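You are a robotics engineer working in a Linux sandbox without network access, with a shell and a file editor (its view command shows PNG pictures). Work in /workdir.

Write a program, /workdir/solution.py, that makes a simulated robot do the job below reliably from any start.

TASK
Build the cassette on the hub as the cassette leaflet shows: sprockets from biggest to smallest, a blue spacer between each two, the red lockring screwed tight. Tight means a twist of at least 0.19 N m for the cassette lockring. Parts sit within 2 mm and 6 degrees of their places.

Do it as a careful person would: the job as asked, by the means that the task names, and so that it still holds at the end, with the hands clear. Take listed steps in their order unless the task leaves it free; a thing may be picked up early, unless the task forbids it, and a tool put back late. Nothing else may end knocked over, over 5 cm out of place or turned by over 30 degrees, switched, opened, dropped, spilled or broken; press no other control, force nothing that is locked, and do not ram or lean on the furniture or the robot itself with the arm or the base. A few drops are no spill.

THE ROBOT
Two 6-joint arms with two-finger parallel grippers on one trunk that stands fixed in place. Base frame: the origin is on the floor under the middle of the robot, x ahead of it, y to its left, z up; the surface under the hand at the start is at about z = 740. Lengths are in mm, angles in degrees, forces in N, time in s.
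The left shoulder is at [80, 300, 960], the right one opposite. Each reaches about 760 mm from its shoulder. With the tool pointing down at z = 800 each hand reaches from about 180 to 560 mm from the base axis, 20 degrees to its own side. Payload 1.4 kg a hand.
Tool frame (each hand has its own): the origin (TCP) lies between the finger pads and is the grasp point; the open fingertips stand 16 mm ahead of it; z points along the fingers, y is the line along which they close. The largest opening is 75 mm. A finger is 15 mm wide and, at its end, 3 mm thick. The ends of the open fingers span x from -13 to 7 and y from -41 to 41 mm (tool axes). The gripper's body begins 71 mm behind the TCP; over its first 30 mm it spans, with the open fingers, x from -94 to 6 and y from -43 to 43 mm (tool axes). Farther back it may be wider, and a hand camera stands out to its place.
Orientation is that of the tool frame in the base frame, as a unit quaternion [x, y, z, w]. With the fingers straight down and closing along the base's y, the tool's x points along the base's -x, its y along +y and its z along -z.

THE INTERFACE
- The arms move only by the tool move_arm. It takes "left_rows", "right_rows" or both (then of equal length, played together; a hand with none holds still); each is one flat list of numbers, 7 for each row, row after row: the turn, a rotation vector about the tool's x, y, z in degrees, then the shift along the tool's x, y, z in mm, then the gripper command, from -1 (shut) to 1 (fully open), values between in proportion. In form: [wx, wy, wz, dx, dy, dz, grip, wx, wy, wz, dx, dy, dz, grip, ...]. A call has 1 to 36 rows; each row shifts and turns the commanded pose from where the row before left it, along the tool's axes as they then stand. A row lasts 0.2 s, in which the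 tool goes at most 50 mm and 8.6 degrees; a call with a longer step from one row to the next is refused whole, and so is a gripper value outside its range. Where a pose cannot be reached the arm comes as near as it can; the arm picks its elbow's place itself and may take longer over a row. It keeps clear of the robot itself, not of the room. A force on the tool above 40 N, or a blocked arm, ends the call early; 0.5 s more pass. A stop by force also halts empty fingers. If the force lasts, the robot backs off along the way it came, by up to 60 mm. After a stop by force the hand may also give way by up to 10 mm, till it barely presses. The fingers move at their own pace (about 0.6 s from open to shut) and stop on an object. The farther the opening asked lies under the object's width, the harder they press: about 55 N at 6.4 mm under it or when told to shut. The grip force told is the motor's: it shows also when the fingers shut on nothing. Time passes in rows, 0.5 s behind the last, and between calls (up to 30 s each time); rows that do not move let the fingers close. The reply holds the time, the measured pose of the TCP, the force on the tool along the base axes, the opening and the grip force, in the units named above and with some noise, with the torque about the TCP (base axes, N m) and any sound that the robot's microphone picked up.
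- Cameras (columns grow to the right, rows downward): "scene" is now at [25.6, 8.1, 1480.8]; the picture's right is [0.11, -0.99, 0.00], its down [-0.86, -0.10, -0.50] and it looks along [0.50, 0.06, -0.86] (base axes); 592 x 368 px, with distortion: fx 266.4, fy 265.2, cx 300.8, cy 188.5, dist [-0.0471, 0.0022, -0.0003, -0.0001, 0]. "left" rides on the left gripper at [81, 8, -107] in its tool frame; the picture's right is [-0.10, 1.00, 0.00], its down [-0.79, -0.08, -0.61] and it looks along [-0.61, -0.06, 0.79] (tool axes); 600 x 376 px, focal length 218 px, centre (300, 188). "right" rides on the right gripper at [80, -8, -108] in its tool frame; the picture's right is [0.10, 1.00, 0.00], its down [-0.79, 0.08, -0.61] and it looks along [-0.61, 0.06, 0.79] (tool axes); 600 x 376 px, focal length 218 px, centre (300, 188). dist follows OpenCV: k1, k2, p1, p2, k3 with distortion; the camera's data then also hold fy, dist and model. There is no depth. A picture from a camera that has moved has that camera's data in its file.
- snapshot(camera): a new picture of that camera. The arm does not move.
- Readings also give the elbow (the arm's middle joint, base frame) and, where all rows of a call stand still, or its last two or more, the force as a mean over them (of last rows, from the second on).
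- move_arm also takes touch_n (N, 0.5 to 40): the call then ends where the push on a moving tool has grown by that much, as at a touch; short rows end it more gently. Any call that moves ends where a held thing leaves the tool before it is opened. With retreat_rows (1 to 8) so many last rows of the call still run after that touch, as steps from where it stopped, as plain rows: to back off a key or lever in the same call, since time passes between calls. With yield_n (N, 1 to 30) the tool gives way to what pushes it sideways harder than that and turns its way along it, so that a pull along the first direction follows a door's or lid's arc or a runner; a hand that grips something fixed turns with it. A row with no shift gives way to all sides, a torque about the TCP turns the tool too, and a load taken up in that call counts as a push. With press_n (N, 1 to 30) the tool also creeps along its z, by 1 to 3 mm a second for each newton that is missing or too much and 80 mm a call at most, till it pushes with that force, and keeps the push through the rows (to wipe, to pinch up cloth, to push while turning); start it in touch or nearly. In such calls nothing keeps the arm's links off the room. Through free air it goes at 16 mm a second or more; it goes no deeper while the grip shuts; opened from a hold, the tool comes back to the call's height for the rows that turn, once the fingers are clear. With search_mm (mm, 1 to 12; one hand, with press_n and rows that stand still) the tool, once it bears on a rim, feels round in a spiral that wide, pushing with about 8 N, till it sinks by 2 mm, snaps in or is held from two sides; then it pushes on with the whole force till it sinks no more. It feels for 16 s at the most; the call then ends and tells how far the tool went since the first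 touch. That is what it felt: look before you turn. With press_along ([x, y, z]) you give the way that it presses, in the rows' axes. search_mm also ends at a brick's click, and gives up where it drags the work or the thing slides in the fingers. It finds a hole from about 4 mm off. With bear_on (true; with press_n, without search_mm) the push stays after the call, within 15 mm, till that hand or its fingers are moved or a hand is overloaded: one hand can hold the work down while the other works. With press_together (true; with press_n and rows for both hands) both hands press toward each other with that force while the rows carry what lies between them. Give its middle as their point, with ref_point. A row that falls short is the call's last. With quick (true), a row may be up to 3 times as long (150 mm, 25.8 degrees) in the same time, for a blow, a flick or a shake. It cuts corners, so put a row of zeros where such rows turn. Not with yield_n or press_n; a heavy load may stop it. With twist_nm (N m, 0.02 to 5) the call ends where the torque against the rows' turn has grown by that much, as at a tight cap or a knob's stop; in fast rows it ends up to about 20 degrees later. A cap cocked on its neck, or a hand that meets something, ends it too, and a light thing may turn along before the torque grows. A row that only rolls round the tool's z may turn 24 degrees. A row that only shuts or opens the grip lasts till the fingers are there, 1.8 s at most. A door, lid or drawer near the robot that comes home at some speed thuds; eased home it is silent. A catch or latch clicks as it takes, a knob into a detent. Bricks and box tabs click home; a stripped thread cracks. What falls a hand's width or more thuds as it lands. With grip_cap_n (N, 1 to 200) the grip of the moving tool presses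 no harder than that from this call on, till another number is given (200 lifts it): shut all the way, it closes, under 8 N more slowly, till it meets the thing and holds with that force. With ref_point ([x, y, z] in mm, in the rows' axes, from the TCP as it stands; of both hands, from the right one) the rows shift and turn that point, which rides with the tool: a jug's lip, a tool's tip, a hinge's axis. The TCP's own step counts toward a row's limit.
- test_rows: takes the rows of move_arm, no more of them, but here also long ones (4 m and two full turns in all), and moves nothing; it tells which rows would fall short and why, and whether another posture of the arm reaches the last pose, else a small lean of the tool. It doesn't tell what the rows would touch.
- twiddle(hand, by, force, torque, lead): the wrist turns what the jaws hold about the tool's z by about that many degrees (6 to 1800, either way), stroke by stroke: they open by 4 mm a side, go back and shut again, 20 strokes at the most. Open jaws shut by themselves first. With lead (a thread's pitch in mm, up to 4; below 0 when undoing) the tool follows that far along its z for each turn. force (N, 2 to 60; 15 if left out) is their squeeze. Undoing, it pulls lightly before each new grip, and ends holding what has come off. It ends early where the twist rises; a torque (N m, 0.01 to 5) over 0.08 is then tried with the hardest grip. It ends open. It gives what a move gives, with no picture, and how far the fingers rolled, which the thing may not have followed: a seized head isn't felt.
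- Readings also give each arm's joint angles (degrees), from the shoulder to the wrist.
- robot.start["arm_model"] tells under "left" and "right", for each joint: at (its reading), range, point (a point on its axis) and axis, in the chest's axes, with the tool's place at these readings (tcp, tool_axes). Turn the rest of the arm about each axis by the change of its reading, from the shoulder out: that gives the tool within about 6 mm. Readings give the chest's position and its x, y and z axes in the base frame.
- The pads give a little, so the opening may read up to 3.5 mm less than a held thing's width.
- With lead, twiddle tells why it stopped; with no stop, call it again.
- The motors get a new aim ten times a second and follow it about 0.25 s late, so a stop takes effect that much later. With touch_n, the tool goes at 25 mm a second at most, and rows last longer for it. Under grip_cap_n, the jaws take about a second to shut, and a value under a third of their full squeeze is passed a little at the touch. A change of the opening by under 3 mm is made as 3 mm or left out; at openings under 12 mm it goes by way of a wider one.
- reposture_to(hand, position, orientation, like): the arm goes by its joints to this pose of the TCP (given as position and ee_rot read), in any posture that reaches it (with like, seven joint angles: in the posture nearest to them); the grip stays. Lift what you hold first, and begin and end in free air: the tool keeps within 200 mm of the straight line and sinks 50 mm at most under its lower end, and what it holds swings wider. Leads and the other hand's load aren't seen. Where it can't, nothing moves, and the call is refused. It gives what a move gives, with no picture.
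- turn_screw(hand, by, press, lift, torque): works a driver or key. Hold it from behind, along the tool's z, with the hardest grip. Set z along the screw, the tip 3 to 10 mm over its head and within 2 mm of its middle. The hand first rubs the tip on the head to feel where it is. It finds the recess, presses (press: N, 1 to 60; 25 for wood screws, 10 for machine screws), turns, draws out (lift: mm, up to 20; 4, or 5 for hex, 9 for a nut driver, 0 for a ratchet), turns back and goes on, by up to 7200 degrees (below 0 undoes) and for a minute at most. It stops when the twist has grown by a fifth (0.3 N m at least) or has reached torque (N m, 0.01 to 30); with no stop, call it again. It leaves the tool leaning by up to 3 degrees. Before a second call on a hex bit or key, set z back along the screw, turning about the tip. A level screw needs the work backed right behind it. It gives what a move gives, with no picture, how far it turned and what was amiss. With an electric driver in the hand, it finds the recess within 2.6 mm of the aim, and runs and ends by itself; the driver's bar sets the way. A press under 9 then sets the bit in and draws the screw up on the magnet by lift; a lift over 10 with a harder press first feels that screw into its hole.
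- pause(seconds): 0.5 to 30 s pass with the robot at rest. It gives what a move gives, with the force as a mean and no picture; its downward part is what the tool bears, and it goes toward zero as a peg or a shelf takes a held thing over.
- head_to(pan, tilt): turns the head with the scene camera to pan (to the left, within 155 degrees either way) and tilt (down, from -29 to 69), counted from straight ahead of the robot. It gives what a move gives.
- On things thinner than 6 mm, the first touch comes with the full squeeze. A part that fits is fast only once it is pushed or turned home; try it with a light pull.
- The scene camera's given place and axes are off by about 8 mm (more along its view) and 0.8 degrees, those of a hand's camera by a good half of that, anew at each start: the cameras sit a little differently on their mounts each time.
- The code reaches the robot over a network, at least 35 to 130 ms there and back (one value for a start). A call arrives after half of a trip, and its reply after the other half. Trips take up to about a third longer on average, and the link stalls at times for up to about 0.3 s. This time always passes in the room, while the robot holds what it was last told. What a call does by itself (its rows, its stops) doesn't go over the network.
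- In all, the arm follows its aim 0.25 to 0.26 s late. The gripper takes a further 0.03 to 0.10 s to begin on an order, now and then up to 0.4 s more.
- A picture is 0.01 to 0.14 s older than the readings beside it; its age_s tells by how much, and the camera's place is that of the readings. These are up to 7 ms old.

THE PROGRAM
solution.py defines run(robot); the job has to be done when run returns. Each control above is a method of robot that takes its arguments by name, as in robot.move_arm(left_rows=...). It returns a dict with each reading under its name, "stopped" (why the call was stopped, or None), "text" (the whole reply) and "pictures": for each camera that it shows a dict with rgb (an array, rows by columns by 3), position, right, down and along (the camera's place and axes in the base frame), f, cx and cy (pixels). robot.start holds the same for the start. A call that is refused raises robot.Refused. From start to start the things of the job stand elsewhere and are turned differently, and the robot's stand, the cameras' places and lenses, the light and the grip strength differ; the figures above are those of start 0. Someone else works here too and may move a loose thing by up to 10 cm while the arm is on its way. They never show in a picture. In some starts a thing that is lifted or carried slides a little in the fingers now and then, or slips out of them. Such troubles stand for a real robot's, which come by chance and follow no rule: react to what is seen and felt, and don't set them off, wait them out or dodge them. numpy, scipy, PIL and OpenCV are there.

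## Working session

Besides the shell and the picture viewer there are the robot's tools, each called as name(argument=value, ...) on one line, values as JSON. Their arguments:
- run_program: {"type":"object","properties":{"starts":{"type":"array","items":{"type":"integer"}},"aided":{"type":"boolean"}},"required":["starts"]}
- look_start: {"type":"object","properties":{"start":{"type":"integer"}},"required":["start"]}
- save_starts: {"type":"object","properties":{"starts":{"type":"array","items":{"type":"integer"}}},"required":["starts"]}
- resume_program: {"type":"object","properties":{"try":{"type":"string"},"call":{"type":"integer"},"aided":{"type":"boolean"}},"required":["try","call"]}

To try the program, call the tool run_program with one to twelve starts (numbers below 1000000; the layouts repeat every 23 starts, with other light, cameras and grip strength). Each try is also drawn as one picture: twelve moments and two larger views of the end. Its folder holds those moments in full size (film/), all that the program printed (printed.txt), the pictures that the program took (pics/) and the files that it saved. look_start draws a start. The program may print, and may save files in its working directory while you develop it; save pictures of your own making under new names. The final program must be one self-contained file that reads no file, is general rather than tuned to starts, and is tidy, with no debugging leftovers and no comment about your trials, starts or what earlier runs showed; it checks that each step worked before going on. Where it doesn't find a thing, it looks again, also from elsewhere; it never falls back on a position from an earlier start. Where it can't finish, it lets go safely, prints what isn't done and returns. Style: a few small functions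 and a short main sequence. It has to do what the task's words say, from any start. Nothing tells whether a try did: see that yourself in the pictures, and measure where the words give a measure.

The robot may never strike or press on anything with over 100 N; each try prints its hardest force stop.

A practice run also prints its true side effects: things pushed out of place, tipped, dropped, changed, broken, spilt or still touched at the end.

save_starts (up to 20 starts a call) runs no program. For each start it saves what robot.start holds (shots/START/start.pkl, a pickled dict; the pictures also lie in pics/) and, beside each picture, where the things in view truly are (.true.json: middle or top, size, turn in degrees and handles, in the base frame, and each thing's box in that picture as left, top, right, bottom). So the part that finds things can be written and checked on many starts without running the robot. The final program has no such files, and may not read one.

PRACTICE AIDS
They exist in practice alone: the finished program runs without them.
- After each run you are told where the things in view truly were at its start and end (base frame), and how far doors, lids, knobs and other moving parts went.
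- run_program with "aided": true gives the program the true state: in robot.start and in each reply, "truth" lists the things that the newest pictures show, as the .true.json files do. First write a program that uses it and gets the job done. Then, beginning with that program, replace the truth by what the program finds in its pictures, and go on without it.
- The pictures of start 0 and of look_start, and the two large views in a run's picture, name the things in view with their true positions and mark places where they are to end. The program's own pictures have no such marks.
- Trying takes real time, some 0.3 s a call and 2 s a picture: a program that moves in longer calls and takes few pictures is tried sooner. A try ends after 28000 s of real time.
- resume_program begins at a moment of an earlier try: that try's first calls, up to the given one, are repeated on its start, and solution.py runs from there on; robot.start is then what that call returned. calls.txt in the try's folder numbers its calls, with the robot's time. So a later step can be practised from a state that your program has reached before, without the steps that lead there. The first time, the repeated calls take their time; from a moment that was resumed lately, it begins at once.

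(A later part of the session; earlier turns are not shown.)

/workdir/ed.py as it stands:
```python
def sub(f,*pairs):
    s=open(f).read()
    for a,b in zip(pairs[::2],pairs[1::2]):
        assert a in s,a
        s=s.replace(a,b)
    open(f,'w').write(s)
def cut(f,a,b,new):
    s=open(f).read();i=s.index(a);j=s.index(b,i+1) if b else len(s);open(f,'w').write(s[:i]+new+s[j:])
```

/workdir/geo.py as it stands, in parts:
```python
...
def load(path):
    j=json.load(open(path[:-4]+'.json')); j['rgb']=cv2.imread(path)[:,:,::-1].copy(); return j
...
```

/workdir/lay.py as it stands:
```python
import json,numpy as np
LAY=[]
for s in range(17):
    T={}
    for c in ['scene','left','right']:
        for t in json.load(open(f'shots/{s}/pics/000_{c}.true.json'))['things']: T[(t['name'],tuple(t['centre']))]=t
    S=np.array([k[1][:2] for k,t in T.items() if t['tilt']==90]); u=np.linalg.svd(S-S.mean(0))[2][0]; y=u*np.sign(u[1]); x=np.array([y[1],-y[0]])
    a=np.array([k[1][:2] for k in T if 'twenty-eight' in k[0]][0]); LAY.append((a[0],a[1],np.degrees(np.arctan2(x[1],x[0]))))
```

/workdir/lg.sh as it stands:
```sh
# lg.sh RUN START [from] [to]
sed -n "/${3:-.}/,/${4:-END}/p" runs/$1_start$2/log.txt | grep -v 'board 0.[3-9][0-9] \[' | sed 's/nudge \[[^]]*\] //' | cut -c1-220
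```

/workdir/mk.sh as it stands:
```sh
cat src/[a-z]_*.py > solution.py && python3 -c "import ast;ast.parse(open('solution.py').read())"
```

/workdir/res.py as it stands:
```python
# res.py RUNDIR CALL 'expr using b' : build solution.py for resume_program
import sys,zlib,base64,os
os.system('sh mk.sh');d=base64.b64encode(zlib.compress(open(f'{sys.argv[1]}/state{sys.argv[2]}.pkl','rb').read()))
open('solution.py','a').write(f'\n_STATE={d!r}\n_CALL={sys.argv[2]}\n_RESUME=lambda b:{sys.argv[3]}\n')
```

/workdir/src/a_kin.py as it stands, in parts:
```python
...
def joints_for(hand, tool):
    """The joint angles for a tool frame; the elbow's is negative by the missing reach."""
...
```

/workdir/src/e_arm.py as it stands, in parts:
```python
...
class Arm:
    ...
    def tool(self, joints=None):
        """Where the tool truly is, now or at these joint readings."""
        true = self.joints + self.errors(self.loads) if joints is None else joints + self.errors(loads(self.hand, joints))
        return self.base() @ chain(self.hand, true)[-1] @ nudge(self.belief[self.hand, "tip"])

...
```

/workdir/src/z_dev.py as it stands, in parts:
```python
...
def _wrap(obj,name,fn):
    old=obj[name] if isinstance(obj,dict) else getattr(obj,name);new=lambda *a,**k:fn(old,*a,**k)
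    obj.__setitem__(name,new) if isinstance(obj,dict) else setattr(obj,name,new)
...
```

```bash
cd /workdir && cat src/d_track.py src/e_arm.py src/f_bench.py
```

```text
# ---------------------------------------------------------------- keeping track of things

class Belief:
    """A Kalman filter over named blocks of numbers."""

    def __init__(self):
        self.mean, self.covariance, self.blocks = np.zeros(0), np.zeros((0, 0)), {}

    def __getitem__(self, name):
        return self.mean[self.blocks[name]]

    def forget(self, name, sigma, keep=0.):
        """Let a block go back toward zero, give or take sigma."""
        if name not in self.blocks:
            self.blocks[name] = len(self.mean) + np.arange(len(sigma))
            self.mean, self.covariance = np.pad(self.mean, (0, len(sigma))), np.pad(self.covariance, (0, len(sigma)))
        scale = np.ones(len(self.mean))
        scale[self.blocks[name]] = keep
        self.mean *= scale
        self.covariance *= np.outer(scale, scale)
        self.loosen(name, np.multiply(sigma, np.sqrt(1 - keep ** 2)))

    def loosen(self, name, sigma):
        self.covariance[self.blocks[name], self.blocks[name]] += np.square(sigma)

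    def match(self, view, model, frame_of, enough):
        """Fit a model expected at frame_of() and learn from it if enough of its edges are there."""
        frame, slopes = frame_of(), np.zeros((6, len(self.mean)))
        for i in range(len(self.mean)):
            self.mean[i] += .001
            slopes[:, i] = difference(frame, frame_of()) / .001
            self.mean[i] -= .001
        spread = slopes @ self.covariance @ slopes.T + np.diag([1e-5] * 3 + [.01] * 3)
        fit = view.fit(model, frame, spread)
        if fit.share >= enough:
            gain = self.covariance @ slopes.T @ inv(spread)
            self.mean += gain @ fit.nudge
            self.covariance -= gain @ (spread - inv(inv(spread) + fit.information)) @ gain.T
            self.covariance = (self.covariance + self.covariance.T) / 2
        return fit


# ---------------------------------------------------------------- one arm

class Trouble(Exception):
    """A step did not work."""


PLAY = np.array([.2, .08, .1, .15, .2, .2])
FRICTION = np.array([.25, .65, .35, .5, .35, .35])


def loads(hand, joints):
    """What the error of each joint's reading may depend on: nothing, gravity, its direction, the angle."""
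    frames = chain(hand, joints)
    centres = np.array([frame[:3, 3] for frame in frames[1:6]] + [place(frames[6], np.array([-30, 0, -100]))])
    masses = np.array([0, 1, .8, .4, 0, .8])
    torque = [np.cross(Z, masses[i:] @ (centres[i:] - frames[i][:3, 3])) @ frames[i][:3, :3] @ axis for i, (axis, _) in enumerate(LINKS)]
    torque = np.divide(torque, (800, 800, 500, 150, 60, 30))
    return np.array([np.ones(6), torque, np.tanh(15 * torque), joints / 90])


class Arm:
    """Moves a hand in the board's frame, allowing for joint friction and for the errors of its readings."""

    def __init__(self, robot, hand, belief, board):
        self.robot, self.hand, self.belief = robot, hand, belief
        self.shoulder = inv(board) @ chain(hand, [])[0]
        self.command = read_tool(robot.start, hand)
        self.mount = self.given_mount = inv(self.command) @ camera_frame(robot.start["pictures"][hand])
        self.joints = joints_for(hand, self.command)
        self.lead = np.array([FRICTION, -FRICTION])
        self.asked = self.opening = robot.start[hand + "_gripper_width"]
        belief.forget((hand, "base"), [.5, .5, 1, 15, 15, 3])
        belief.forget((hand, "joints"), np.repeat([1.5, .5, .15, .4], 6))
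        belief.forget((hand, "tip"), [.4, .4, .4, 1.5, 1.5, 2])
        belief.forget((hand, "play"), PLAY)
        self.note(self.command)

    def note(self, reading):
        joints = joints_for(self.hand, reading)
        self.belief.forget((self.hand, "play"), PLAY, .97 * np.exp(-abs(joints - self.joints) / (.5, 8, 8, 8, 2, 2)))
        self.joints, self.loads = joints, loads(self.hand, joints)

    def base(self):
        return self.shoulder @ nudge(self.belief[self.hand, "base"]) @ inv(chain(self.hand, [])[0])

    def errors(self, load):
        return (self.belief[self.hand, "joints"].reshape(4, 6) * load).sum(0) + self.belief[self.hand, "play"]

    def tool(self, joints=None):
        """Where the tool truly is, now or at these joint readings."""
        true = self.joints + self.errors(self.loads) if joints is None else joints + self.errors(loads(self.hand, joints))
        return self.base() @ chain(self.hand, true)[-1] @ nudge(self.belief[self.hand, "tip"])

    def camera(self):
        return self.tool() @ self.mount

    def solve(self, tool):
        """The joint readings at which the tool truly is there."""
        true = joints_for(self.hand, inv(self.base()) @ tool @ inv(nudge(self.belief[self.hand, "tip"])))
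        return true - self.errors(loads(self.hand, true))

    def slack(self, *tools):
        """How many degrees these poses stay inside the joints' ranges."""
        joints = np.array([self.solve(tool) for tool in tools])
        return np.minimum(joints - LIMITS[:, 0], LIMITS[:, 1] - joints).min()

    def send(self, aims, **options):
        rows = []
        for aim in aims:
            step = difference(self.command, aim)
            for frame in between(self.command, aim, int(max(norm(step[:3]) / 8.5, norm(step[3:]) / 49)) + 1):
                rows.append([*difference(self.command, frame), min(1, self.asked / 37.5 - 1)])
                self.command = frame
        for first in range(0, len(rows), 36):
            self.reply = self.robot.move_arm(**{self.hand + "_rows": np.ravel(rows[first:first + 36]).tolist()}, **options)
            self.opening = self.reply[self.hand + "_gripper_width"]
            self.note(read_tool(self.reply, self.hand))
            if self.reply["stopped"] or "out of reach" in self.reply["text"]:
                self.command = read_tool(self.reply, self.hand)
                raise Trouble(f"the {self.hand} arm stopped: {self.reply['stopped'] or 'out of reach'}")

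    def follow(self, path, free=True, **options):
        """Go through these joint readings, each joint commanded ahead by what its friction takes."""
        aims, way = [], np.zeros(6)
        for last, joints in zip([self.joints, *path], path):
            way = (way + (joints - last) / .1).clip(-1, 1)
            lead = self.lead.mean(0) + way * (self.lead[0] - self.lead[1]) / 2
            aims.append(chain(self.hand, (joints + lead).clip(*LIMITS.T))[-1])
        self.send(aims, **options)
        if free:
            self.lead += [way == 1, way == -1] * (path[-1] - self.joints).clip(-.4, .4) * .4

    def glide(self, tool, pace=8, **options):
        """Move the tool in a straight line, so many millimetres a row."""
        step = difference(self.tool(), tool)
        count = int(max(norm(step[3:]), 3 * norm(step[:3])) / pace) + 1
        self.follow([self.solve(frame) for frame in between(self.tool(), tool, count)], **options)

    def settle(self, tool, tolerance=1.2):
        for _ in range(4):
            if norm(difference(self.tool(), tool) * (.4, .4, .4, 1, 1, 1)) < tolerance:
                break
            self.glide(tool)

    def grip(self, opening, force=100):
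        self.asked = opening
        self.send([self.command] * 2, grip_cap_n=force)

    def snapshot(self):
        picture = self.robot.snapshot(camera=self.hand)["pictures"][self.hand]
        self.note(camera_frame(picture) @ inv(self.given_mount))
        return picture

    def find_mount(self, pictures):
        """Place the camera on the hand by the open fingers, which stand still in all its pictures."""
        view = View(dict(pictures[0], rgb=np.mean([picture["rgb"] for picture in pictures], 0)))
        frames = [shift(0, 0, depth) @ inv(self.given_mount) for depth in range(-40, 41, 10)]
        fits = [view.fit(finger_model(self.hand), frame, np.diag([.3] * 3 + [25] * 3)) for frame in frames]
        fit, frame = max(zip(fits, frames), key=lambda pair: pair[0].share)
        self.mount = inv(frame @ nudge(fit.nudge))
        return fit.share > .45


# ---------------------------------------------------------------- the parts and the bench

class Part:
    """A sprocket, a spacer or the lockring. Its frame has z along its axis."""

    def __init__(self, name, model, radius, half, home, teeth=0):
        self.name, self.model, self.radius, self.half, self.teeth = name, model, radius, half, teeth
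        self.frame, self.holder = home, None

    def contains(self, points, margin):
        distance = norm(points[..., :2], axis=-1)
        return (abs(points[..., 2]) < self.half + margin) & (distance < self.radius + margin) & (distance > 16 - margin)


def sprocket(teeth):
    radius = 6.35 / np.sin(np.pi / teeth) + 3.2
    if teeth in SLOTS:
        home = shift(0, SLOTS[teeth], 751.3 + radius) @ turn(Y * -90) @ turn(Z * 186.7)
    else:
        home = shift(-113.7, PEGS[teeth], 763) @ turn(Z * (7 * teeth - 90))
    return Part(f"{teeth}-tooth sprocket", sprocket_model(teeth), radius, .9, home, teeth)


def cassette():
    """The sprockets and spacers in the leaflet's order."""
    spacers = [Part(f"spacer {k + 1}", ring_model(21.6, 18.1, 1.27, BLUE), 21.5, 1.27, shift(x, y, 763.4)) for k, (x, y) in enumerate(SPACER_PEGS)]
    sprockets = [sprocket(teeth) for teeth in sorted([*SLOTS, *PEGS], reverse=True)]
    return [part for pair in zip(sprockets, spacers) for part in pair] + sprockets[-1:]


def lockring():
    return Part("lockring", ring_model(20.5, 13.8, 4.2, RED), 20.5, 4.2, shift(-113.7, 4, 761.5))


def pointing(point, heading, tilt):
    """The tool at a point, its fingers tilted from straight down toward the heading."""
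    return shift(*point) @ turn(Z * heading) @ turn(Y * (180 - tilt))


def heading_of(vector):
    return np.degrees(np.arctan2(vector[1], vector[0]))


class Bench:
    """What is known of the board, the hub, the parts and both arms."""

    def __init__(self, robot, board):
        self.belief = Belief()
        self.arms = {hand: Arm(robot, hand, self.belief, board) for hand in SIDE}
        self.waiting, self.stack, self.part = cassette(), [], None
        self.belief.forget("hub", [2, 4, 4])
        self.belief.forget("part", np.ones(6))

    def other(self, arm):
        return self.arms["left" if arm.hand == "right" else "right"]

    def hub(self):
        yaw, x, y = self.belief["hub"]
        return HUB_PLACE @ shift(x, y, 0) @ turn(Z * yaw)

    def stack_top(self):
        return SEAT + sum(2 * part.half for part in self.stack)

    def pose(self):
        """The frame of the part in work."""
        part = self.part
        return (part.holder.tool() if part.holder else np.eye(4)) @ part.frame @ nudge(self.belief["part"])

    def expect(self, part, frame, sigma, holder=None):
        self.part, part.holder, part.frame = part, holder, inv(holder.tool()) @ frame if holder else frame
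        self.belief.forget("part", sigma)

    def solid(self, points, margin, arms):
        """Which points lie in the hub, the slots, the waiting parts or these arms' hands."""
        tops = SEAT + np.cumsum([2 * part.half for part in self.stack])
        outline = sorted(HUB_OUTLINE + [(top, part.radius) for top, part in zip(tops, self.stack)])
        hit = in_hub(place(inv(self.hub()), points), outline, margin)
        for y in SLOTS.values():
            hit |= (abs(points - (0, y, 760)) < np.add((10.8, 38, 8), margin)).all(-1)
        for part in self.waiting:
            if part is not self.part and part.teeth in SLOTS:
                hit |= part.contains(place(inv(part.frame), points), max(margin, .5))
        for arm in arms:
            hit |= in_hand(place(inv(arm.tool()), points), arm.opening, max(margin, 1))
        return hit

    def match(self, arm, view, model, frame_of, enough):
        """Fit those edges of a thing that nothing known hides from this hand's camera."""
        points = place(frame_of(), model[:, :3] + np.outer(abs(model[:, 6]), Z))
        sight = arm.camera()[:3, 3] - points
        rays = points[:, None] + sight[:, None] * np.linspace(.1, .85, 130)[:, None] ** 2
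        hidden = self.solid(rays, -1, self.arms.values())
        if self.part and model is not self.part.model:
            hidden |= self.part.contains(place(inv(self.pose()), rays), .5)
        return self.belief.match(view, model[~hidden.any(1)], lambda: inv(arm.camera()) @ frame_of(), enough).share >= enough

    def look(self, arm, picture=None):
        """Take a picture, and place the hand by the board and the hub in it."""
        view = View(picture or arm.snapshot())
        self.match(arm, view, BOARD, lambda: np.eye(4), .3)
        self.belief.loosen("hub", [.2, .2, .2])
        self.match(arm, view, HUB, self.hub, .35)
        return view

    def see(self, arm):
        """Look for the part in work where it is expected."""
        return self.match(arm, self.look(arm), self.part.model, self.pose, .3)

    def clear(self, arm, tool, margin, opening=None, floor=1):
        """Whether the hand, with what it holds, has this much room at a pose."""
        points = hand_points(arm.opening if opening is None else opening)
        if self.part and self.part.holder is arm:
            points = np.vstack([points, place(self.part.frame, self.part.model[:, :3])])
        points = place(tool, points)
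        return points[:, 2].min() > BOARD_TOP + floor * margin and not self.solid(points, margin, [self.other(arm)]).any()

    def travel(self, arm, tool):
        """Go to a pose by the joints, the shoulder raised as much as the things in the way need."""
        start, goal = arm.joints, arm.solve(tool)
        for rise in range(0, 41, 5):
            time = np.linspace(0, 1, int(max(abs(goal - start) / (3, 3, 3, 5, 5, 6)) + rise / 2) + 4)[1:]
            arch = np.sin(np.pi * time)
            path = start + np.outer(time ** 2 * (3 - 2 * time), goal - start) - np.outer(arch * rise, np.eye(6)[1])
            if all(self.clear(arm, arm.tool(joints), 2 + min(20, abs(goal - start).max()) * height ** 2) for joints, height in zip(path, arch)):
                return arm.follow(path)
        raise Trouble(f"the {arm.hand} hand has no free way")

    def facing(self, arm, point, tilt, swing=0):
        """The tool at a point, tilted away from its shoulder."""
        return pointing(point, heading_of(point - arm.shoulder[:3, 3]) + swing, tilt)

    def park(self, arm):
        self.travel(arm, self.facing(arm, place(arm.shoulder, np.array([290, -20 * SIDE[arm.hand], -20])), 15))
```

```bash
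cd /workdir && cat src/g_task.py src/z_dev.py; cat ov.py dev.py
```

```text
# ---------------------------------------------------------------- the steps

def survey(robot):
    """Find the board, and learn from a few views of it where the cameras and the hands truly are."""
    board, match = find_board(robot.start["pictures"]["scene"])
    bench = Bench(robot, board)
    for hand, arm in bench.arms.items():
        side, pictures, stations = SIDE[hand], [robot.start["pictures"][hand]], []
        for x, y, z, swing, tilt in (-200, 300, 950, 0, 15), (-170, 200, 900, -45, 15), (-160, 300, 850, 25, 25):
            bench.travel(arm, bench.facing(arm, np.array([x, MAT[1] + side * y, z]), tilt, side * swing))
            pictures.append(arm.snapshot())
        if not arm.find_mount(pictures):
            raise Trouble(f"the {hand} camera doesn't show its fingers")
        for picture in pictures[1:]:
            arm.note(camera_frame(picture) @ inv(arm.given_mount))
            bench.look(arm, picture)
    return bench


def best(options):
    """The cheapest of (cost, choice) pairs."""
    options = list(options)
    if not options:
        raise Trouble("no hand reaches there")
    return min(options, key=lambda option: option[0])


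def placements(bench, arm, grasp, pinched):
    """Ways to hold the part over the hub, its notches over the ribs, as (cost, frame on the hub's axis)."""
    for angle, droop in product(range(30, 390, 40 if bench.part.teeth else 10), (0, 2, 4, 6) if pinched else (0,)):
        frame = turn(Z * angle) @ turn(np.cross(Z, grasp[:3, 2]) * droop)
        tools = [bench.hub() @ shift(0, 0, z) @ frame @ grasp for z in (THREAD_TOP + 22, SPLINE_TOP - 8)]
        slack = arm.slack(*tools)
        if slack > 2 and (not pinched or bench.clear(arm, shift(0, 0, -12) @ tools[0], 3)):
            joints = arm.solve(tools[0])
            if chain(arm.hand, joints)[3][0, 3] > 230:
                yield droop - 1.5 * min(slack, 12) + (abs(joints[0]) / 20 if pinched else abs(joints[5]) / 10), frame


def pinches(bench):
    """Ways to take a standing sprocket by its faces, as (cost, (arm, tool))."""
    part, centre = bench.part, bench.pose()[:3, 3]
    for arm, slant, offset, roll in product(bench.arms.values(), range(-70, 71, 7), (0, -20, 20, -40, 40), (90, -90)):
        if abs(slant + offset) > 50 or (centre[1] - MAT[1]) * SIDE[arm.hand] < -150:
            continue
        rim = shift(*centre) @ turn(X * (slant + offset)) @ shift(0, 0, part.radius - 7) @ turn(X * -offset)
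        tools = {lean: rim @ turn(Y * (180 - lean)) @ turn(Z * roll) @ shift(0, 0, -8) for lean in range(0, 19, 3)}
        for lean, tool in tools.items():
            if arm.slack(tool, shift(0, 0, 24) @ tool) > 3:
                if bench.clear(arm, tool, 8, 30):
                    for cost, _ in placements(bench, arm, inv(bench.pose()) @ tools[0], True):
                        yield cost + 2 * lean + abs(offset) / 20 + abs(slant) / 30, (arm, tool)
                break


def backed_off(arm, tool, height):
    """A pose above this one, leaning back if the arm would not reach it otherwise."""
    for lean in range(0, 40, 2):
        raised = shift(*tool[:3, 3] + Z * height) @ turn(Y * -lean) @ shift(*-tool[:3, 3]) @ tool
        if arm.slack(raised) > 4:
            break
    return raised


def take_standing(bench, part):
    bench.expect(part, part.frame, [2, 2, 4, .5, 2, 1])
    centre = part.frame[:3, 3]
    arm = bench.arms["left" if centre[1] > MAT[1] else "right"]
    bench.travel(arm, pointing(centre + (-75, 0, 60), 0, 35))
    if not bench.see(arm):
        raise Trouble("it is not in its slot")
    arm, tool = best(pinches(bench))[1]
    bench.park(bench.other(arm))
    arm.asked = 30
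    bench.travel(arm, backed_off(arm, tool, 35))
    bench.look(arm)
    arm.settle(backed_off(arm, tool, 22), 3)
    arm.settle(tool, 2)
    arm.grip(0, 4)
    held = inv(arm.tool()) @ bench.pose()
    square = np.degrees(np.cross(held[:3, 2], Y * np.sign(held[1, 2])))
    held = shift(0, 0, 8) @ turn(square) @ shift(0, 0, -8) @ held
    held[1, 3] = 0
    bench.expect(part, arm.tool() @ held, [1.5, 1.5, 4, 3, 3, 1], arm)
    start = arm.tool()[2, 3]
    arm.glide(shift(0, 0, 24) @ tool, 4, free=False)
    for pull in 1, 2, 3:
        log('   lifted', arm.tool()[2, 3] - start, arm.opening, arm.reply[arm.hand + '_gripper_force'], arm.reply[arm.hand + '_contact_force'], 'lean', norm(square))
        if arm.tool()[2, 3] > start + 18:
            break
        arm.follow([arm.solve(shift(0, 0, 24) @ tool) - np.eye(6)[1] * pull] * 2, free=False)
    else:
        raise Trouble("it sticks in its slot")
    arm.glide(backed_off(arm, tool, 32), free=False)
    arm.grip(0)
    arm.glide(backed_off(arm, tool, 55), free=False)


def take_flat(bench, part, depth):
    bench.expect(part, part.frame, [.5, .5, 3, 2, 2, .3])
    centre = part.frame[:3, 3]
    arm = bench.arms["left" if centre[1] > MAT[1] else "right"]
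    bench.park(bench.other(arm))
    options, opening = [], min(75, 2 * part.radius + 16)
    angles = np.arange(2 * part.teeth) * 180 / part.teeth + 90 if part.teeth else np.arange(0, 360, 15)
    for angle, tilt in product(angles[::2 - part.teeth % 2], range(10, 46, 5)):
        grasp = pointing((0, 0, 0), angle, tilt) @ shift(-2, 0, -12)
        grasp = shift(0, 0, -depth - place(grasp, np.array([6, 0, 16]))[2]) @ grasp
        tool = bench.pose() @ grasp
        if arm.slack(tool, shift(0, 0, 30) @ tool) > 5:
            room = sum(all(bench.clear(arm, shift(0, 0, z) @ tool, margin, opening, 0) for z in (0, 25)) for margin in (2, 5, 10, 15))
            options += [(cost + tilt / 2 + abs(arm.solve(tool)[5]) / 10 + 30 / (room + .1), grasp) for cost, _ in placements(bench, arm, grasp, False)]
    grasp = best(options)[1]
    arm.asked = opening
    bench.travel(arm, shift(0, 0, 25) @ bench.pose() @ grasp)
    if not bench.see(arm):
        raise Trouble("it is not on its peg")
    arm.settle(shift(0, 0, 12) @ bench.pose() @ grasp, 4)
    arm.settle(bench.pose() @ grasp)
    pose = bench.pose()
    arm.grip(0, 30)
    if abs(arm.opening - 2 * part.radius) > 7:
        raise Trouble("the fingers missed it")
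    held = inv(arm.tool()) @ pose
    held[1, 3] = 0
    bench.expect(part, arm.tool() @ held, [4, 4, 4, 1.5, 1.5, 1.5], arm)
    arm.glide(shift(0, 0, 30) @ arm.tool(), 4)


def put_on(bench):
    part = bench.part
    arm, pinched = part.holder, part.teeth in SLOTS
    watcher = bench.other(arm) if pinched else arm
    grasp = lambda: inv(bench.pose()) @ arm.tool()
    frame = best(placements(bench, arm, grasp(), pinched))[1]
    at = lambda z: bench.hub() @ shift(0, 0, z) @ frame @ grasp()
    bench.travel(arm, at(THREAD_TOP + 22))
    if pinched:
        poses = (bench.facing(watcher, place(bench.hub(), Z * 955), tilt, SIDE[watcher.hand] * -20) @ shift(40, 0, -15) for tilt in range(10, 50, 5))
        bench.travel(watcher, next(pose for pose in poses if watcher.slack(pose) > 4))
    on_hub = lambda: (inv(bench.hub()) @ bench.pose())[:3, 3]
    if not bench.see(watcher):
        raise Trouble("it is not in the fingers")
    arm.settle(at(THREAD_TOP + 7))
    goal = max(bench.stack_top() + (10 if pinched else 3), SPLINE_TOP - 10)
    bench.see(watcher)
    drift = np.zeros(3)
    for attempt in range(8):
        hover = min(THREAD_TOP + 3, on_hub()[2] + 5)
        arm.settle(at(hover), .9)
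        path = [shift(*polar(1.5 * np.sin(np.pi * t ** 2), 720 * t) - drift) @ at(hover + (goal - hover) * min(1, 1.3 * t)) for t in np.linspace(0, 1, 12)]
        arm.follow([arm.solve(tool) for tool in path], free=False)
        bench.belief.loosen("part", [2, 2, 1, .5, .5, .5])
        bench.see(watcher)
        if on_hub()[2] < max(SPLINE_TOP - 2, bench.stack_top() + 7):
            break
        drift += .4 * on_hub() * (1, 1, 0)
    else:
        raise Trouble("it doesn't go onto the splines")
    log('   force', arm.reply[arm.hand + '_gripper_force'], 'attempts', attempt + 1)
    arm.glide(arm.tool(), free=False)
    arm.grip(arm.opening + 12)
    seat = bench.stack_top() + part.half
    bench.expect(part, bench.hub() @ shift(0, 0, seat) @ turn(Z * heading_of(frame[:3, 0])), [3, 3, 3, .7, .7, 4])
    arm.glide(arm.tool() @ shift(0, 0, -42) if pinched else shift(0, 0, 912 - goal) @ arm.tool(), free=False)
    if pinched:
        arm.glide(shift(0, 0, 20) @ arm.tool())
    if not bench.see(watcher) or abs(on_hub()[2] - seat) > 1.5:
        raise Trouble("it has not slid down to its place")
    bench.waiting.remove(part)
    bench.stack.append(part)
    if pinched:
        bench.park(watcher)


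def screw_on(bench):
    part = bench.part
    arm = part.holder
    grasp = lambda: inv(bench.pose()) @ arm.tool()
    at = lambda angle, z: bench.hub() @ shift(0, 0, z) @ turn(Z * angle) @ grasp()
    middle = heading_of(best(placements(bench, arm, grasp(), False))[1][:3, 0])
    angles = [angle for angle in middle + np.arange(-70, 71, 5) if arm.slack(at(angle, 902), at(angle, 888)) > 4]
    log(angles, middle)
    bench.travel(arm, at(middle, 920))
    for height in 908, 903:
        bench.see(arm)
        arm.settle(at(middle, height), .9)
    bench.see(arm)
    path = [shift(*polar(2 * np.sin(np.pi * t), 900 * t)) @ at(middle, 903 - 14 * min(1, 1.5 * t)) for t in np.linspace(0, 1, 24)]
    arm.follow([arm.solve(tool) for tool in path], free=False)
    bench.see(arm)


def step(bench):
    part = bench.waiting[0]
    if part.teeth in SLOTS:
        take_standing(bench, part)
    else:
        take_flat(bench, part, 6 if len(bench.waiting) > 3 else 4.5)
    put_on(bench)


def main(bench):
    while bench.waiting:
        step(bench)
    take_flat(bench, lockring(), 4)
    screw_on(bench)


def run(robot):
    main(survey(robot))


_STATE=None
import pickle,time as _time,traceback
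np.set_printoptions(precision=1,suppress=True,linewidth=200)
_L=open('log.txt','w');_S=dict(n=0,t=0,calls=0,items=[],t0=_time.time())
def log(*a): print(f"[{_S['calls']}|{_S['t']:.0f}]",*[' '.join(str(x).split()) for x in a],file=_L,flush=True)
def _wrap(obj,name,fn):
    old=obj[name] if isinstance(obj,dict) else getattr(obj,name);new=lambda *a,**k:fn(old,*a,**k)
    obj.__setitem__(name,new) if isinstance(obj,dict) else setattr(obj,name,new)
def _bm(old,self,view,model,frame_of,enough):
    f0=frame_of();fit=old(self,view,model,frame_of,enough);_S['fit']=fit;_S['items'].append((view.n,np.float32(model),f0,f0@nudge(fit.nudge),fit.share,fit.share>=enough));return fit
_wrap(Belief,'match',_bm)
def _vi(old,self,p): old(self,p);self.n=p.get('n',-1)
_wrap(View,'__init__',_vi)
def _m(old,self,arm,view,model,frame_of,enough):
    t0=arm.tool();ok=old(self,arm,view,model,frame_of,enough);f=_S['fit'];w='%.2f'%f.share+('' if ok else ' FAIL')
    if model is BOARD: _S['line']=[f'pic{view.n}',arm.hand[0],'board',w,(arm.tool()-t0)[:3,3]]
    elif model is HUB: log(*_S['line'],'hub',w,self.belief['hub'])
    else:
        p=inv(self.hub())@self.pose();near=norm(p[:2,3])<30;p=p if near else self.pose()
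        log('   part',w,'nudge',f.nudge,'ONHUB' if near else 'at',p[:3,3],'tilt',np.degrees(p[:2,2]),'phase %.1f'%((heading_of(p[:3,0])-10)%40-20),*(['inhand',(inv(self.part.holder.tool())@self.pose())[:3,3]] if self.part.holder else []))
    return ok
_wrap(Bench,'match',_m)
def _st(old,self,tool,*a,**k):
    c=_S['calls'];r=old(self,tool,*a,**k)
    if _S['calls']>c: log('  settle',self.hand[0],_S['calls']-c,(self.tool()-tool)[:3,3])
    return r
_wrap(Arm,'settle',_st)
def _gr(old,self,*a,**k): r=old(self,*a,**k);log('  grip',a,'->',self.opening,self.reply[self.hand+'_gripper_force'],'q',self.joints.round());return r
_wrap(Arm,'grip',_gr)
class _Robot:
    def __init__(s,r): s.r=r;s.start=r.start;s.Refused=r.Refused
    def __getattr__(s,name):
        def call(**k):
            r=getattr(s.r,name)(**k);_S['calls']+=1;_S['t']=r.get('time',_S['t'])
            if r.get('truth'): _S['truth']=r['truth']
            for p in r.get('pictures',{}).values(): p['n']=_S['calls'];cv2.imwrite(f"p{p['n']:04d}.png",p['rgb'][:,:,::-1])
            odd=[l for l in r['text'].split('\n') if not l.startswith(('time','left_','right_','chest','head pan','left joints allow','right joints allow'))]
            if name!='snapshot' and(odd or r['stopped']): log('  !!',name,odd)
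            return r
        return call
def _save(bench):
    rb=[a.robot for a in bench.arms.values()]
    for a in bench.arms.values(): a.robot=None;a.reply=dict(getattr(a,'reply',{}))
    r0=getattr(bench,'robot',None);bench.robot=None
    class P(pickle.Pickler):
        def persistent_id(s,o): return o.__name__ if isinstance(o,type) and globals().get(o.__name__) is o and o.__module__==Bench.__module__ else None
    P(open(f"state{_S['calls']}.pkl",'wb')).dump(bench);bench.robot=r0
    for a,r in zip(bench.arms.values(),rb): a.robot=r
def _load(robot):
    import base64,io,zlib
    class U(pickle.Unpickler):
        def persistent_load(s,n): return globals()[n]
    b=U(io.BytesIO(zlib.decompress(base64.b64decode(_STATE)))).load();b.robot=robot;_S['calls']=_CALL
    for a in b.arms.values(): a.robot=robot
    return b
def _step(name):
    def f(old,bench,*a,**k): log('==',name,*[getattr(x,'name',x) for x in a if not isinstance(x,np.ndarray)]);_save(bench);return old(bench,*a,**k)
    if name in globals(): _wrap(globals(),name,f)
for _n in('take_standing','take_flat','put_on','screw_on'): _step(_n)
_run=run
def _start(robot): return next((s for s,p in _STARTS.items() if norm(np.subtract(p,robot.start['right_position']+robot.start['left_position']))<1),None)
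def _run(robot):
    mode=_MODES.get(_start(robot));b=survey(robot)
    if mode=='stand': b.waiting=[p for p in b.waiting if p.teeth in SLOTS]
    if mode in('flat','ring'):
        step(b);keep=[p for p in b.waiting if p.teeth in SLOTS];todo=[p for p in b.waiting if p.teeth not in SLOTS];todo=[todo[i] for i in(0,6,1,8,2,10)] if mode=='flat' else []
        b.waiting=todo+keep
        for p in todo: step(b)
        take_flat(b, lockring(), 4);screw_on(b);return
    main(b)
def run(robot):
    try: _run(_Robot(robot)) if not _STATE else _RESUME(_load(_Robot(robot)))
    except Exception as e: log('EXC',[(f.name,f.lineno) for f in traceback.extract_tb(e.__traceback__)[-5:]],repr(e))
    finally: log('END real',round(_time.time()-_S['t0']),'cpu',round(_time.process_time()));pickle.dump(_S['items'],open('fits.pkl','wb'))
_STARTS={0: [295.2, -413.5, 992.7, 338.8, 296.4, 995.5], 1: [289.6, -422.0, 991.5, 272.9, 191.8, 1027.7], 2: [264.5, -458.9, 1023.7, 289.8, 162.3, 995.4], 3: [296.4, -410.5, 992.5, 300.6, 259.0, 1016.5], 4: [282.0, -433.9, 990.9, 274.9, 191.0, 1032.9], 5: [289.7, -424.4, 1018.9, 283.3, 174.3, 994.7], 6: [272.6, -450.0, 992.9, 298.5, 152.2, 994.6], 7: [268.2, -459.9, 993.4, 259.3, 93.3, 1028.6], 8: [293.9, -412.8, 992.9, 320.0, 225.0, 994.3], 9: [296.7, -410.8, 990.9, 281.1, 177.6, 995.2], 10: [282.8, -435.2, 992.1, 289.9, 162.9, 995.1], 11: [298.4, -402.3, 992.4, 328.6, 255.5, 995.8], 12: [289.0, -426.9, 992.6, 289.7, 169.1, 995.4], 13: [304.0, -386.3, 993.0, 309.0, 245.5, 995.3], 14: [288.9, -427.1, 993.0, 291.2, 161.3, 995.1], 15: [297.4, -407.5, 1013.0, 281.6, 177.2, 995.3], 16: [303.2, -391.6, 993.2, 295.9, 260.7, 995.1]}
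_MODES={}
# ov.py RUNDIR SCALE HALF n n n ... : overlays; HALF=0 whole picture, else crop round the last fitted thing
from dev import *
d=sys.argv[1];s=int(sys.argv[2]);half=int(sys.argv[3]);I=pickle.load(open(d+'/fits.pkl','rb'));ims=[]
for a in sys.argv[4:]:
    n=int(a.rstrip('r'));v=View(dict(rgb=cv2.imread(f'{d}/p{n:04d}.png')[:,:,::-1],f=217.6,cx=300,cy=188));it=[(np.float64(i[1]),i[3]) for i in I if i[0]==n and len(i[1])];box=None
    if half: c=v.pixel(place(it[-1][1],it[-1][0][:,:3].mean(0)));x,y=int(np.clip(c.real,0,600)),int(np.clip(c.imag,0,376));box=(x-half,y-half*3//4,x+half,y+half*3//4)
    im=show(v,[] if a[-1]=='r' else it,s,box);cv2.putText(im,a,(4,16),0,.6,(255,255,255),2);ims.append(im)
sheet(ims,max(1,min(len(ims),1400//ims[0].shape[1])))
import glob,pickle,time,sys
exec(''.join(open(f).read() for f in sorted(glob.glob('src/[a-y]_*.py'))))
np.set_printoptions(precision=2,suppress=True,linewidth=200)
exec(open('lay.py').read())
def show(v,items,s=2,box=None,gamma=.7):
    im=cv2.resize((255*(v.rgb[:,:,::-1].clip(0,255)/255.)**gamma).astype(np.uint8),None,fx=s,fy=s,interpolation=cv2.INTER_CUBIC)
    for k,(m,f) in enumerate(items):
        u,n,_,t=v.project(m,f)
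        if len(u)==0: continue
        o,g=v.nearest_edges(u,n,t,1.5);w=g/(1+(o/.6)**2)**2
        for u,w in zip((u+.5+.5j)*s-.5-.5j,w): cv2.circle(im,(int(round(u.real*8)),int(round(u.imag*8))),8,[(0,255,255),(255,255,0),(0,255,0)][k%3] if w>.4 else (0,0,255),-1,cv2.LINE_AA,3)
    if box is not None: im=np.pad(im,((400*s,)*2,(400*s,)*2,(0,0)))[(box[1]+400)*s:(box[3]+400)*s,(box[0]+400)*s:(box[2]+400)*s]
    return im[::-1,::-1].copy()
def sheet(ims,cols,name='v/a.png'):
    ims=list(ims)+[0*ims[0]]*(-len(ims)%cols);cv2.imwrite(name,np.vstack([np.hstack(ims[i:i+cols]) for i in range(0,len(ims),cols)]))
```

```bash
cd /workdir && ls runs; ls runs/011_start7 | head -80; for s in 7 0 4; do echo START $s; sh lg.sh 011 $s '=='; done
```

```text
002_start1
003_start0
004_start0
006_start0
006_start4
006_start6
007_start0
007_start4
007_start6
008_start0
009_start0
010_start0
010_start2
010_start4
010_start7
011_start0
011_start2
011_start4
011_start7
calls.txt
film
film.png
fits.pkl
log.txt
p0002.png
p0004.png
p0006.png
p0008.png
p0010.png
p0012.png
p0014.png
p0017.png
pics
printed.txt
solution.py
state12.pkl
START 7
[12|22] == take_standing 28-tooth sprocket
[14|26] part 0.59 at [ -0.5 -0. 810.8] tilt [-57.3 -0. ] phase -2.2
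[20|40] settle l 3 [0.3 0.4 0.3]
[23|43] settle l 3 [-0.2 1.1 -0.8]
[24|46] grip (0, 4) -> 1.7 21.5 q [-14. 68. 15. 72. -39. 64.]
[25|48] lifted -0.5588215469973647 1.9 22.1 [8.1, -1.1, 0.6] lean 1.9466028087467682
[26|49] lifted -1.411190499264535 1.9 22.0 [2.6, -0.8, 3.4] lean 1.9466028087467682
[27|50] lifted -0.9357018424005901 1.9 22.2 [-3.9, 0.2, 0.5] lean 1.9466028087467682
[28|51] EXC [('main', 840), ('step', 832), ('<lambda>', 855), ('f', 905), ('take_standing', 728)] Trouble('it sticks in its slot')
[28|51] END real 76 cpu 7
START 0
[12|22] == take_standing 28-tooth sprocket
[14|26] part 0.63 at [ -0.2 0.1 810.6] tilt [-57.3 -0. ] phase -0.8
[17|38] pic17 l board 0.27 FAIL [0. 0. 0.] hub 0.41 [-0.1 0.4 0.1]
[18|40] settle l 1 [ 0.1 0.9 -1. ]
[19|41] settle l 1 [ 0.2 -1.6 -1. ]
[20|44] grip (0, 4) -> 1.7 21.9 q [-18. 57. 30. 83. -14. 68.]
[21|46] lifted 22.692972544742133 1.7 21.8 [-14.8, 5.0, -5.1] lean 0.9492718477018552
[23|48] grip (0,) -> 1.7 22.2 q [-18. 61. 17. 93. -14. 67.]
[24|50] == put_on
[28|64] part 0.52 ONHUB [ -0.5 -1.6 913.7] tilt [ 2.3 -4. ] phase 0.4 inhand [20.6 0.2 55.3]
[32|67] settle l 4 [ 0.1 -0.6 0.1]
[33|67] part 0.58 ONHUB [ 0. -0.6 902. ] tilt [ 0.7 -3.9] phase 0.1 inhand [20.9 0.3 55.3]
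[35|69] settle l 2 [-0.2 -0.5 -0.4]
[37|72] part 0.61 ONHUB [ 0.2 -0.6 888.4] tilt [-0.4 -2.9] phase -0.9 inhand [20.7 -0.2 55.1]
[41|76] settle l 4 [-0.2 -0.8 -0.6]
[43|79] part 0.63 ONHUB [ -0.2 -0.8 879.6] tilt [-0.3 -3.9] phase -0.2 inhand [20.7 -0.1 55.1]
[43|79] force 21.5 attempts 2
[45|81] grip (13.7,) -> 14.2 0.6 q [ -7. 45. 111. -58. -72. -75.]
[48|84] part 0.65 ONHUB [ -0.1 -0.7 871. ] tilt [-0.9 -7.6] phase 0.4
[48|84] EXC [('_run', 914), ('step', 835), ('<lambda>', 855), ('f', 905), ('put_on', 804)] Trouble('it has not slid down to its place')
[48|84] END real 148 cpu 9
START 4
[12|22] == take_standing 28-tooth sprocket
[14|27] part 0.61 at [ -0.8 0. 810.9] tilt [-57.3 -0.1] phase -1.2
[18|39] settle l 1 [ 0.9 0.8 -1.4]
[20|41] settle l 2 [-0.3 0.9 -0.2]
[21|44] grip (0, 4) -> 2.0 6.9 q [ -8. 62. 33. 79. -56. 78.]
[22|46] lifted 17.730552354614133 2.0 7.3 [-0.9, 0.4, -4.0] lean 0.3576718005629119
[23|47] lifted 24.56798385644322 2.0 7.0 [7.6, -0.2, -1.6] lean 0.3576718005629119
[25|49] grip (0,) -> 1.6 52.8 q [ -8. 61. 27. 86. -55. 78.]
[26|50] == put_on
[30|64] part 0.61 ONHUB [ -1.9 -0.9 912.4] tilt [ 1.2 -0.9] phase -0.4 inhand [30.8 -0.2 46.8]
[34|68] settle l 4 [-0.9 -0.5 -1.6]
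[35|68] part 0.61 ONHUB [ -1.7 -0.8 901.2] tilt [0.6 0.2] phase -0.1 inhand [31. -0.1 46.8]
[37|70] settle l 2 [ 0.4 -0.5 0.6]
[39|72] part 0.70 ONHUB [ -0.3 -0.8 873.9] tilt [-0.2 -0. ] phase 0.2 inhand [31. -0.4 46.7]
[39|72] force 52.8 attempts 1
[41|75] grip (13.6,) -> 13.7 0.2 q [-12. 59. 95. -63. -69. -93.]
[44|78] part 0.72 ONHUB [ -0.3 -1.1 860.8] tilt [-3.7 -6.9] phase 0.2
[44|78] EXC [('_run', 914), ('step', 835), ('<lambda>', 855), ('f', 905), ('put_on', 804)] Trouble('it has not slid down to its place')
[44|78] END real 106 cpu 9
```

View /workdir/start0/pics/000_scene.png

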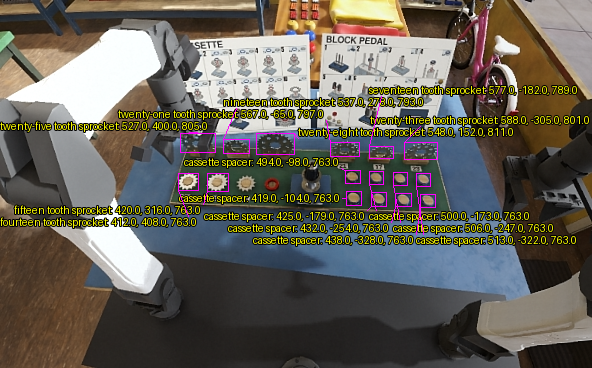

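```bash
cd /workdir && cat runs/011_start7/printed.txt | head -30; cat runs/011_start7/calls.txt | cut -c1-200; ls runs/011_start7/film runs/011_start7/pics; python3 -c "
from PIL import Image
im=Image.open('runs/011_start7/film.png');print(im.size)"
```

```text
1 3.2 s move_arm
2 3.4 s snapshot
3 6.0 s move_arm
4 6.1 s snapshot
5 10.3 s move_arm
6 10.4 s snapshot
7 14.2 s move_arm
8 14.3 s snapshot
9 17.3 s move_arm
10 17.4 s snapshot
11 21.5 s move_arm
12 21.6 s snapshot
13 26.2 s move_arm
14 26.4 s snapshot
15 32.1 s move_arm
16 36.6 s move_arm
17 36.7 s snapshot
18 38.2 s move_arm
19 39.1 s move_arm
20 40.1 s move_arm
21 41.3 s move_arm
22 42.3 s move_arm
23 43.4 s move_arm
24 46.0 s move_arm
25 48.3 s move_arm
26 49.3 s move_arm
27 50.3 s move_arm
28 51.4 s move_arm
runs/011_start7/film:
00_0s.png
01_6s.png
02_6s.png
03_14s.png
04_21s.png
05_32s.png
06_32s.png
07_38s.png
08_43s.png
09_49s.png
10_49s.png
11_52s.png

runs/011_start7/pics:
000_left.json
000_left.png
000_right.json
000_right.png
000_scene.json
000_scene.png
002_left.json
002_left.png
005_left.json
005_left.png
007_left.json
007_left.png
010_right.json
010_right.png
012_right.json
012_right.png
015_right.json
015_right.png
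017_left.json
017_left.png
021_left.json
021_left.png
(1280, 1000)
```

View /workdir/runs/011_start7/film.png

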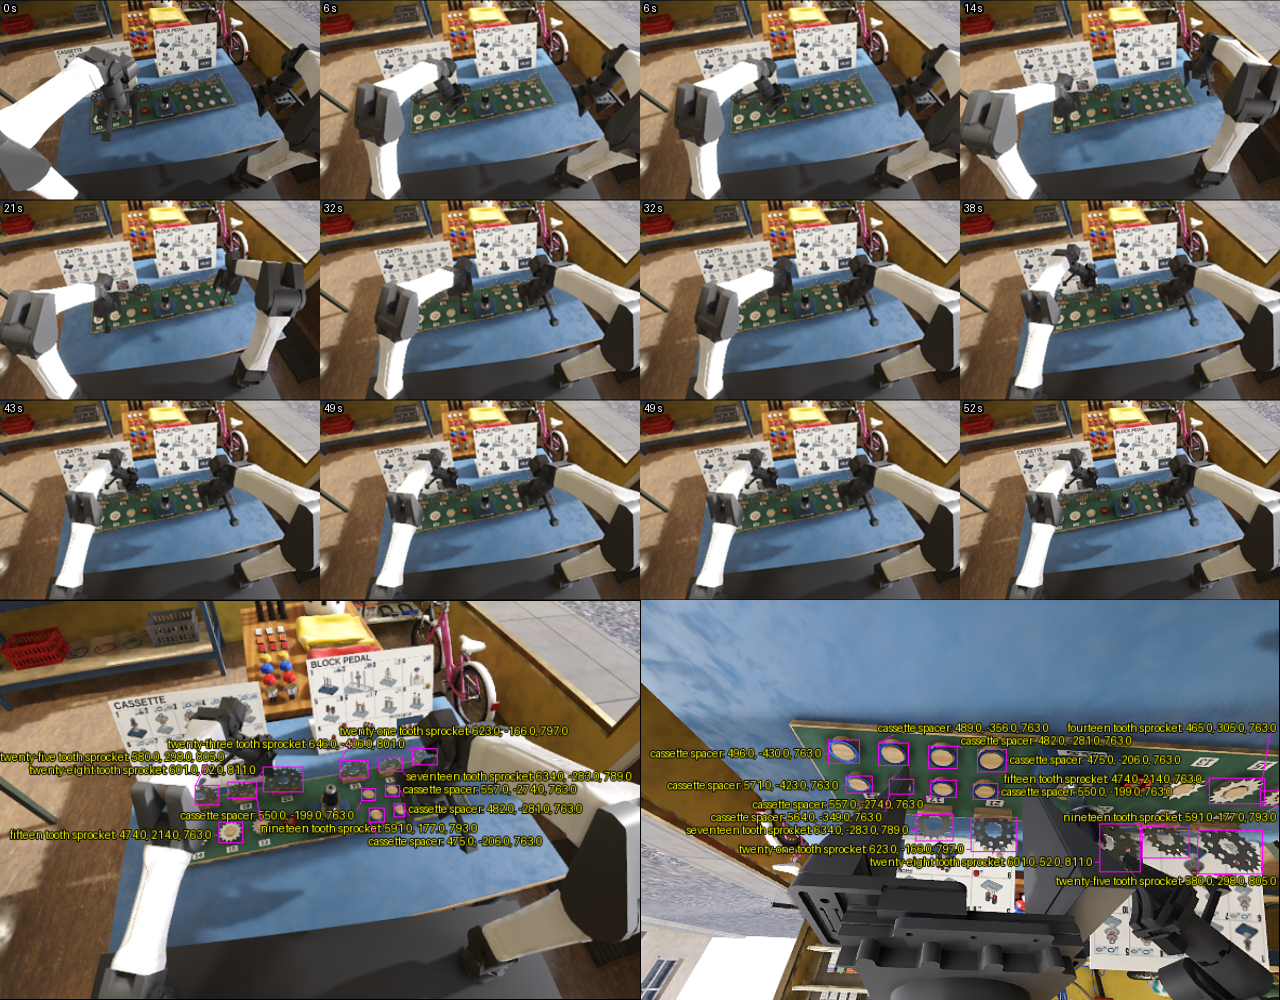

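```bash
cd /workdir && python3 - <<'E'
from ed import *
sub('src/z_dev.py',"class _Robot:","""_TRACE=[]
def _se(old,self,aims,**k):
    try: return old(self,aims,**k)
    finally:
        r=self.reply;h=self.hand
        _TRACE.append(dict(call=_S['calls'],t=_S['t'],hand=h,cmd=joints_for(h,aims[-1]),q=self.joints.copy(),raw=r[h+'_joint angles'],f=r[h+'_contact_force'],m=r[h+'_ft_torque'],w=r[h+'_gripper_width'],g=r[h+'_gripper_force'],tool=self.tool(),rows=len(aims),opt=k,text=r['text']))
_wrap(Arm,'send',_se)
class _Robot:""","pickle.dump(_S['items'],open('fits.pkl','wb'))","pickle.dump(_S['items'],open('fits.pkl','wb'));pickle.dump(_TRACE,open('trace.pkl','wb'))")
E
cat > tr.py <<'E'
# tr.py RUNDIR from to : per-move trace
from dev import *
T=pickle.load(open(sys.argv[1]+'/trace.pkl','rb'));a,b=(int(x) for x in sys.argv[2:4])
np.set_printoptions(precision=1)
s=lambda x:' '.join(str(np.array(x)).split())
for e in T:
    if a<=e['call']<=b: print(e['call'],e['hand'][0],'q',s(e['q']),'cmd-q',s(e['cmd']-e['q']),'tcp',s(e['tool'][:3,3]),'f',s(e['f']),'m',e['m'],'w',e['w'],e['g'])
E
python3 res.py runs/011_start7 12 'step(b)'
```

```text
(no output)
```

resume_program(try="011_start7", call=12)

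```text
start 7: the program ran to its end; ended at 49 s after 15 calls; force stops 0; side effects: cs cog28 is still touched; picture: runs/012_start7/film.png
truly, at the start (base frame, mm): twenty-eight tooth sprocket middle [603.0, 51.0, 811.0], turned -85.0 degrees; cassette spacer middle [550.0, -199.0, 763.0], turned -85.0 degrees; twenty-five tooth sprocket middle [580.0, 298.0, 805.0], turned -85.0 degrees; cassette spacer middle [557.0, -274.0, 763.0], turned -85.0 degrees; twenty-three tooth sprocket middle [646.0, -406.0, 801.0], turned -85.0 degrees; cassette spacer middle [564.0, -349.0, 763.0], turned -85.0 degrees; twenty-one tooth sprocket middle [623.0, -166.0, 797.0], turned -85.0 degrees; cassette spacer middle [571.0, -423.0, 763.0], turned -85.0 degrees; nineteen tooth sprocket middle [591.0, 177.0, 793.0], turned -85.0 degrees; cassette spacer middle [475.0, -206.0, 763.0], turned -85.0 degrees; seventeen tooth sprocket middle [634.0, -283.0, 789.0], turned -85.0 degrees; cassette spacer middle [482.0, -281.0, 763.0], turned -85.0 degrees; fifteen tooth sprocket middle [474.0, 214.0, 763.0], turned 20.0 degrees; cassette spacer middle [489.0, -356.0, 763.0], turned -85.0 degrees; fourteen tooth sprocket middle [465.0, 305.0, 763.0], turned 13.0 degrees; cassette spacer middle [496.0, -430.0, 763.0], turned -85.0 degrees
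truly, at the end (base frame, mm): twenty-eight tooth sprocket middle [601.0, 52.0, 811.0], turned -70.0 degrees; cassette spacer middle [550.0, -199.0, 763.0], turned -85.0 degrees; twenty-five tooth sprocket middle [580.0, 298.0, 805.0], turned -85.0 degrees; cassette spacer middle [557.0, -274.0, 763.0], turned -85.0 degrees; twenty-three tooth sprocket middle [646.0, -406.0, 801.0], turned -85.0 degrees; cassette spacer middle [564.0, -349.0, 763.0], turned -85.0 degrees; twenty-one tooth sprocket middle [623.0, -166.0, 797.0], turned -85.0 degrees; cassette spacer middle [571.0, -423.0, 763.0], turned -85.0 degrees; nineteen tooth sprocket middle [591.0, 177.0, 793.0], turned -85.0 degrees; cassette spacer middle [475.0, -206.0, 763.0], turned -85.0 degrees; seventeen tooth sprocket middle [634.0, -283.0, 789.0], turned -85.0 degrees; cassette spacer middle [482.0, -281.0, 763.0], turned -85.0 degrees; fifteen tooth sprocket middle [474.0, 214.0, 763.0], turned 20.0 degrees; cassette spacer middle [489.0, -356.0, 763.0], turned -85.0 degrees; fourteen tooth sprocket middle [465.0, 305.0, 763.0], turned 13.0 degrees; cassette spacer middle [496.0, -430.0, 763.0], turned -85.0 degrees
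```

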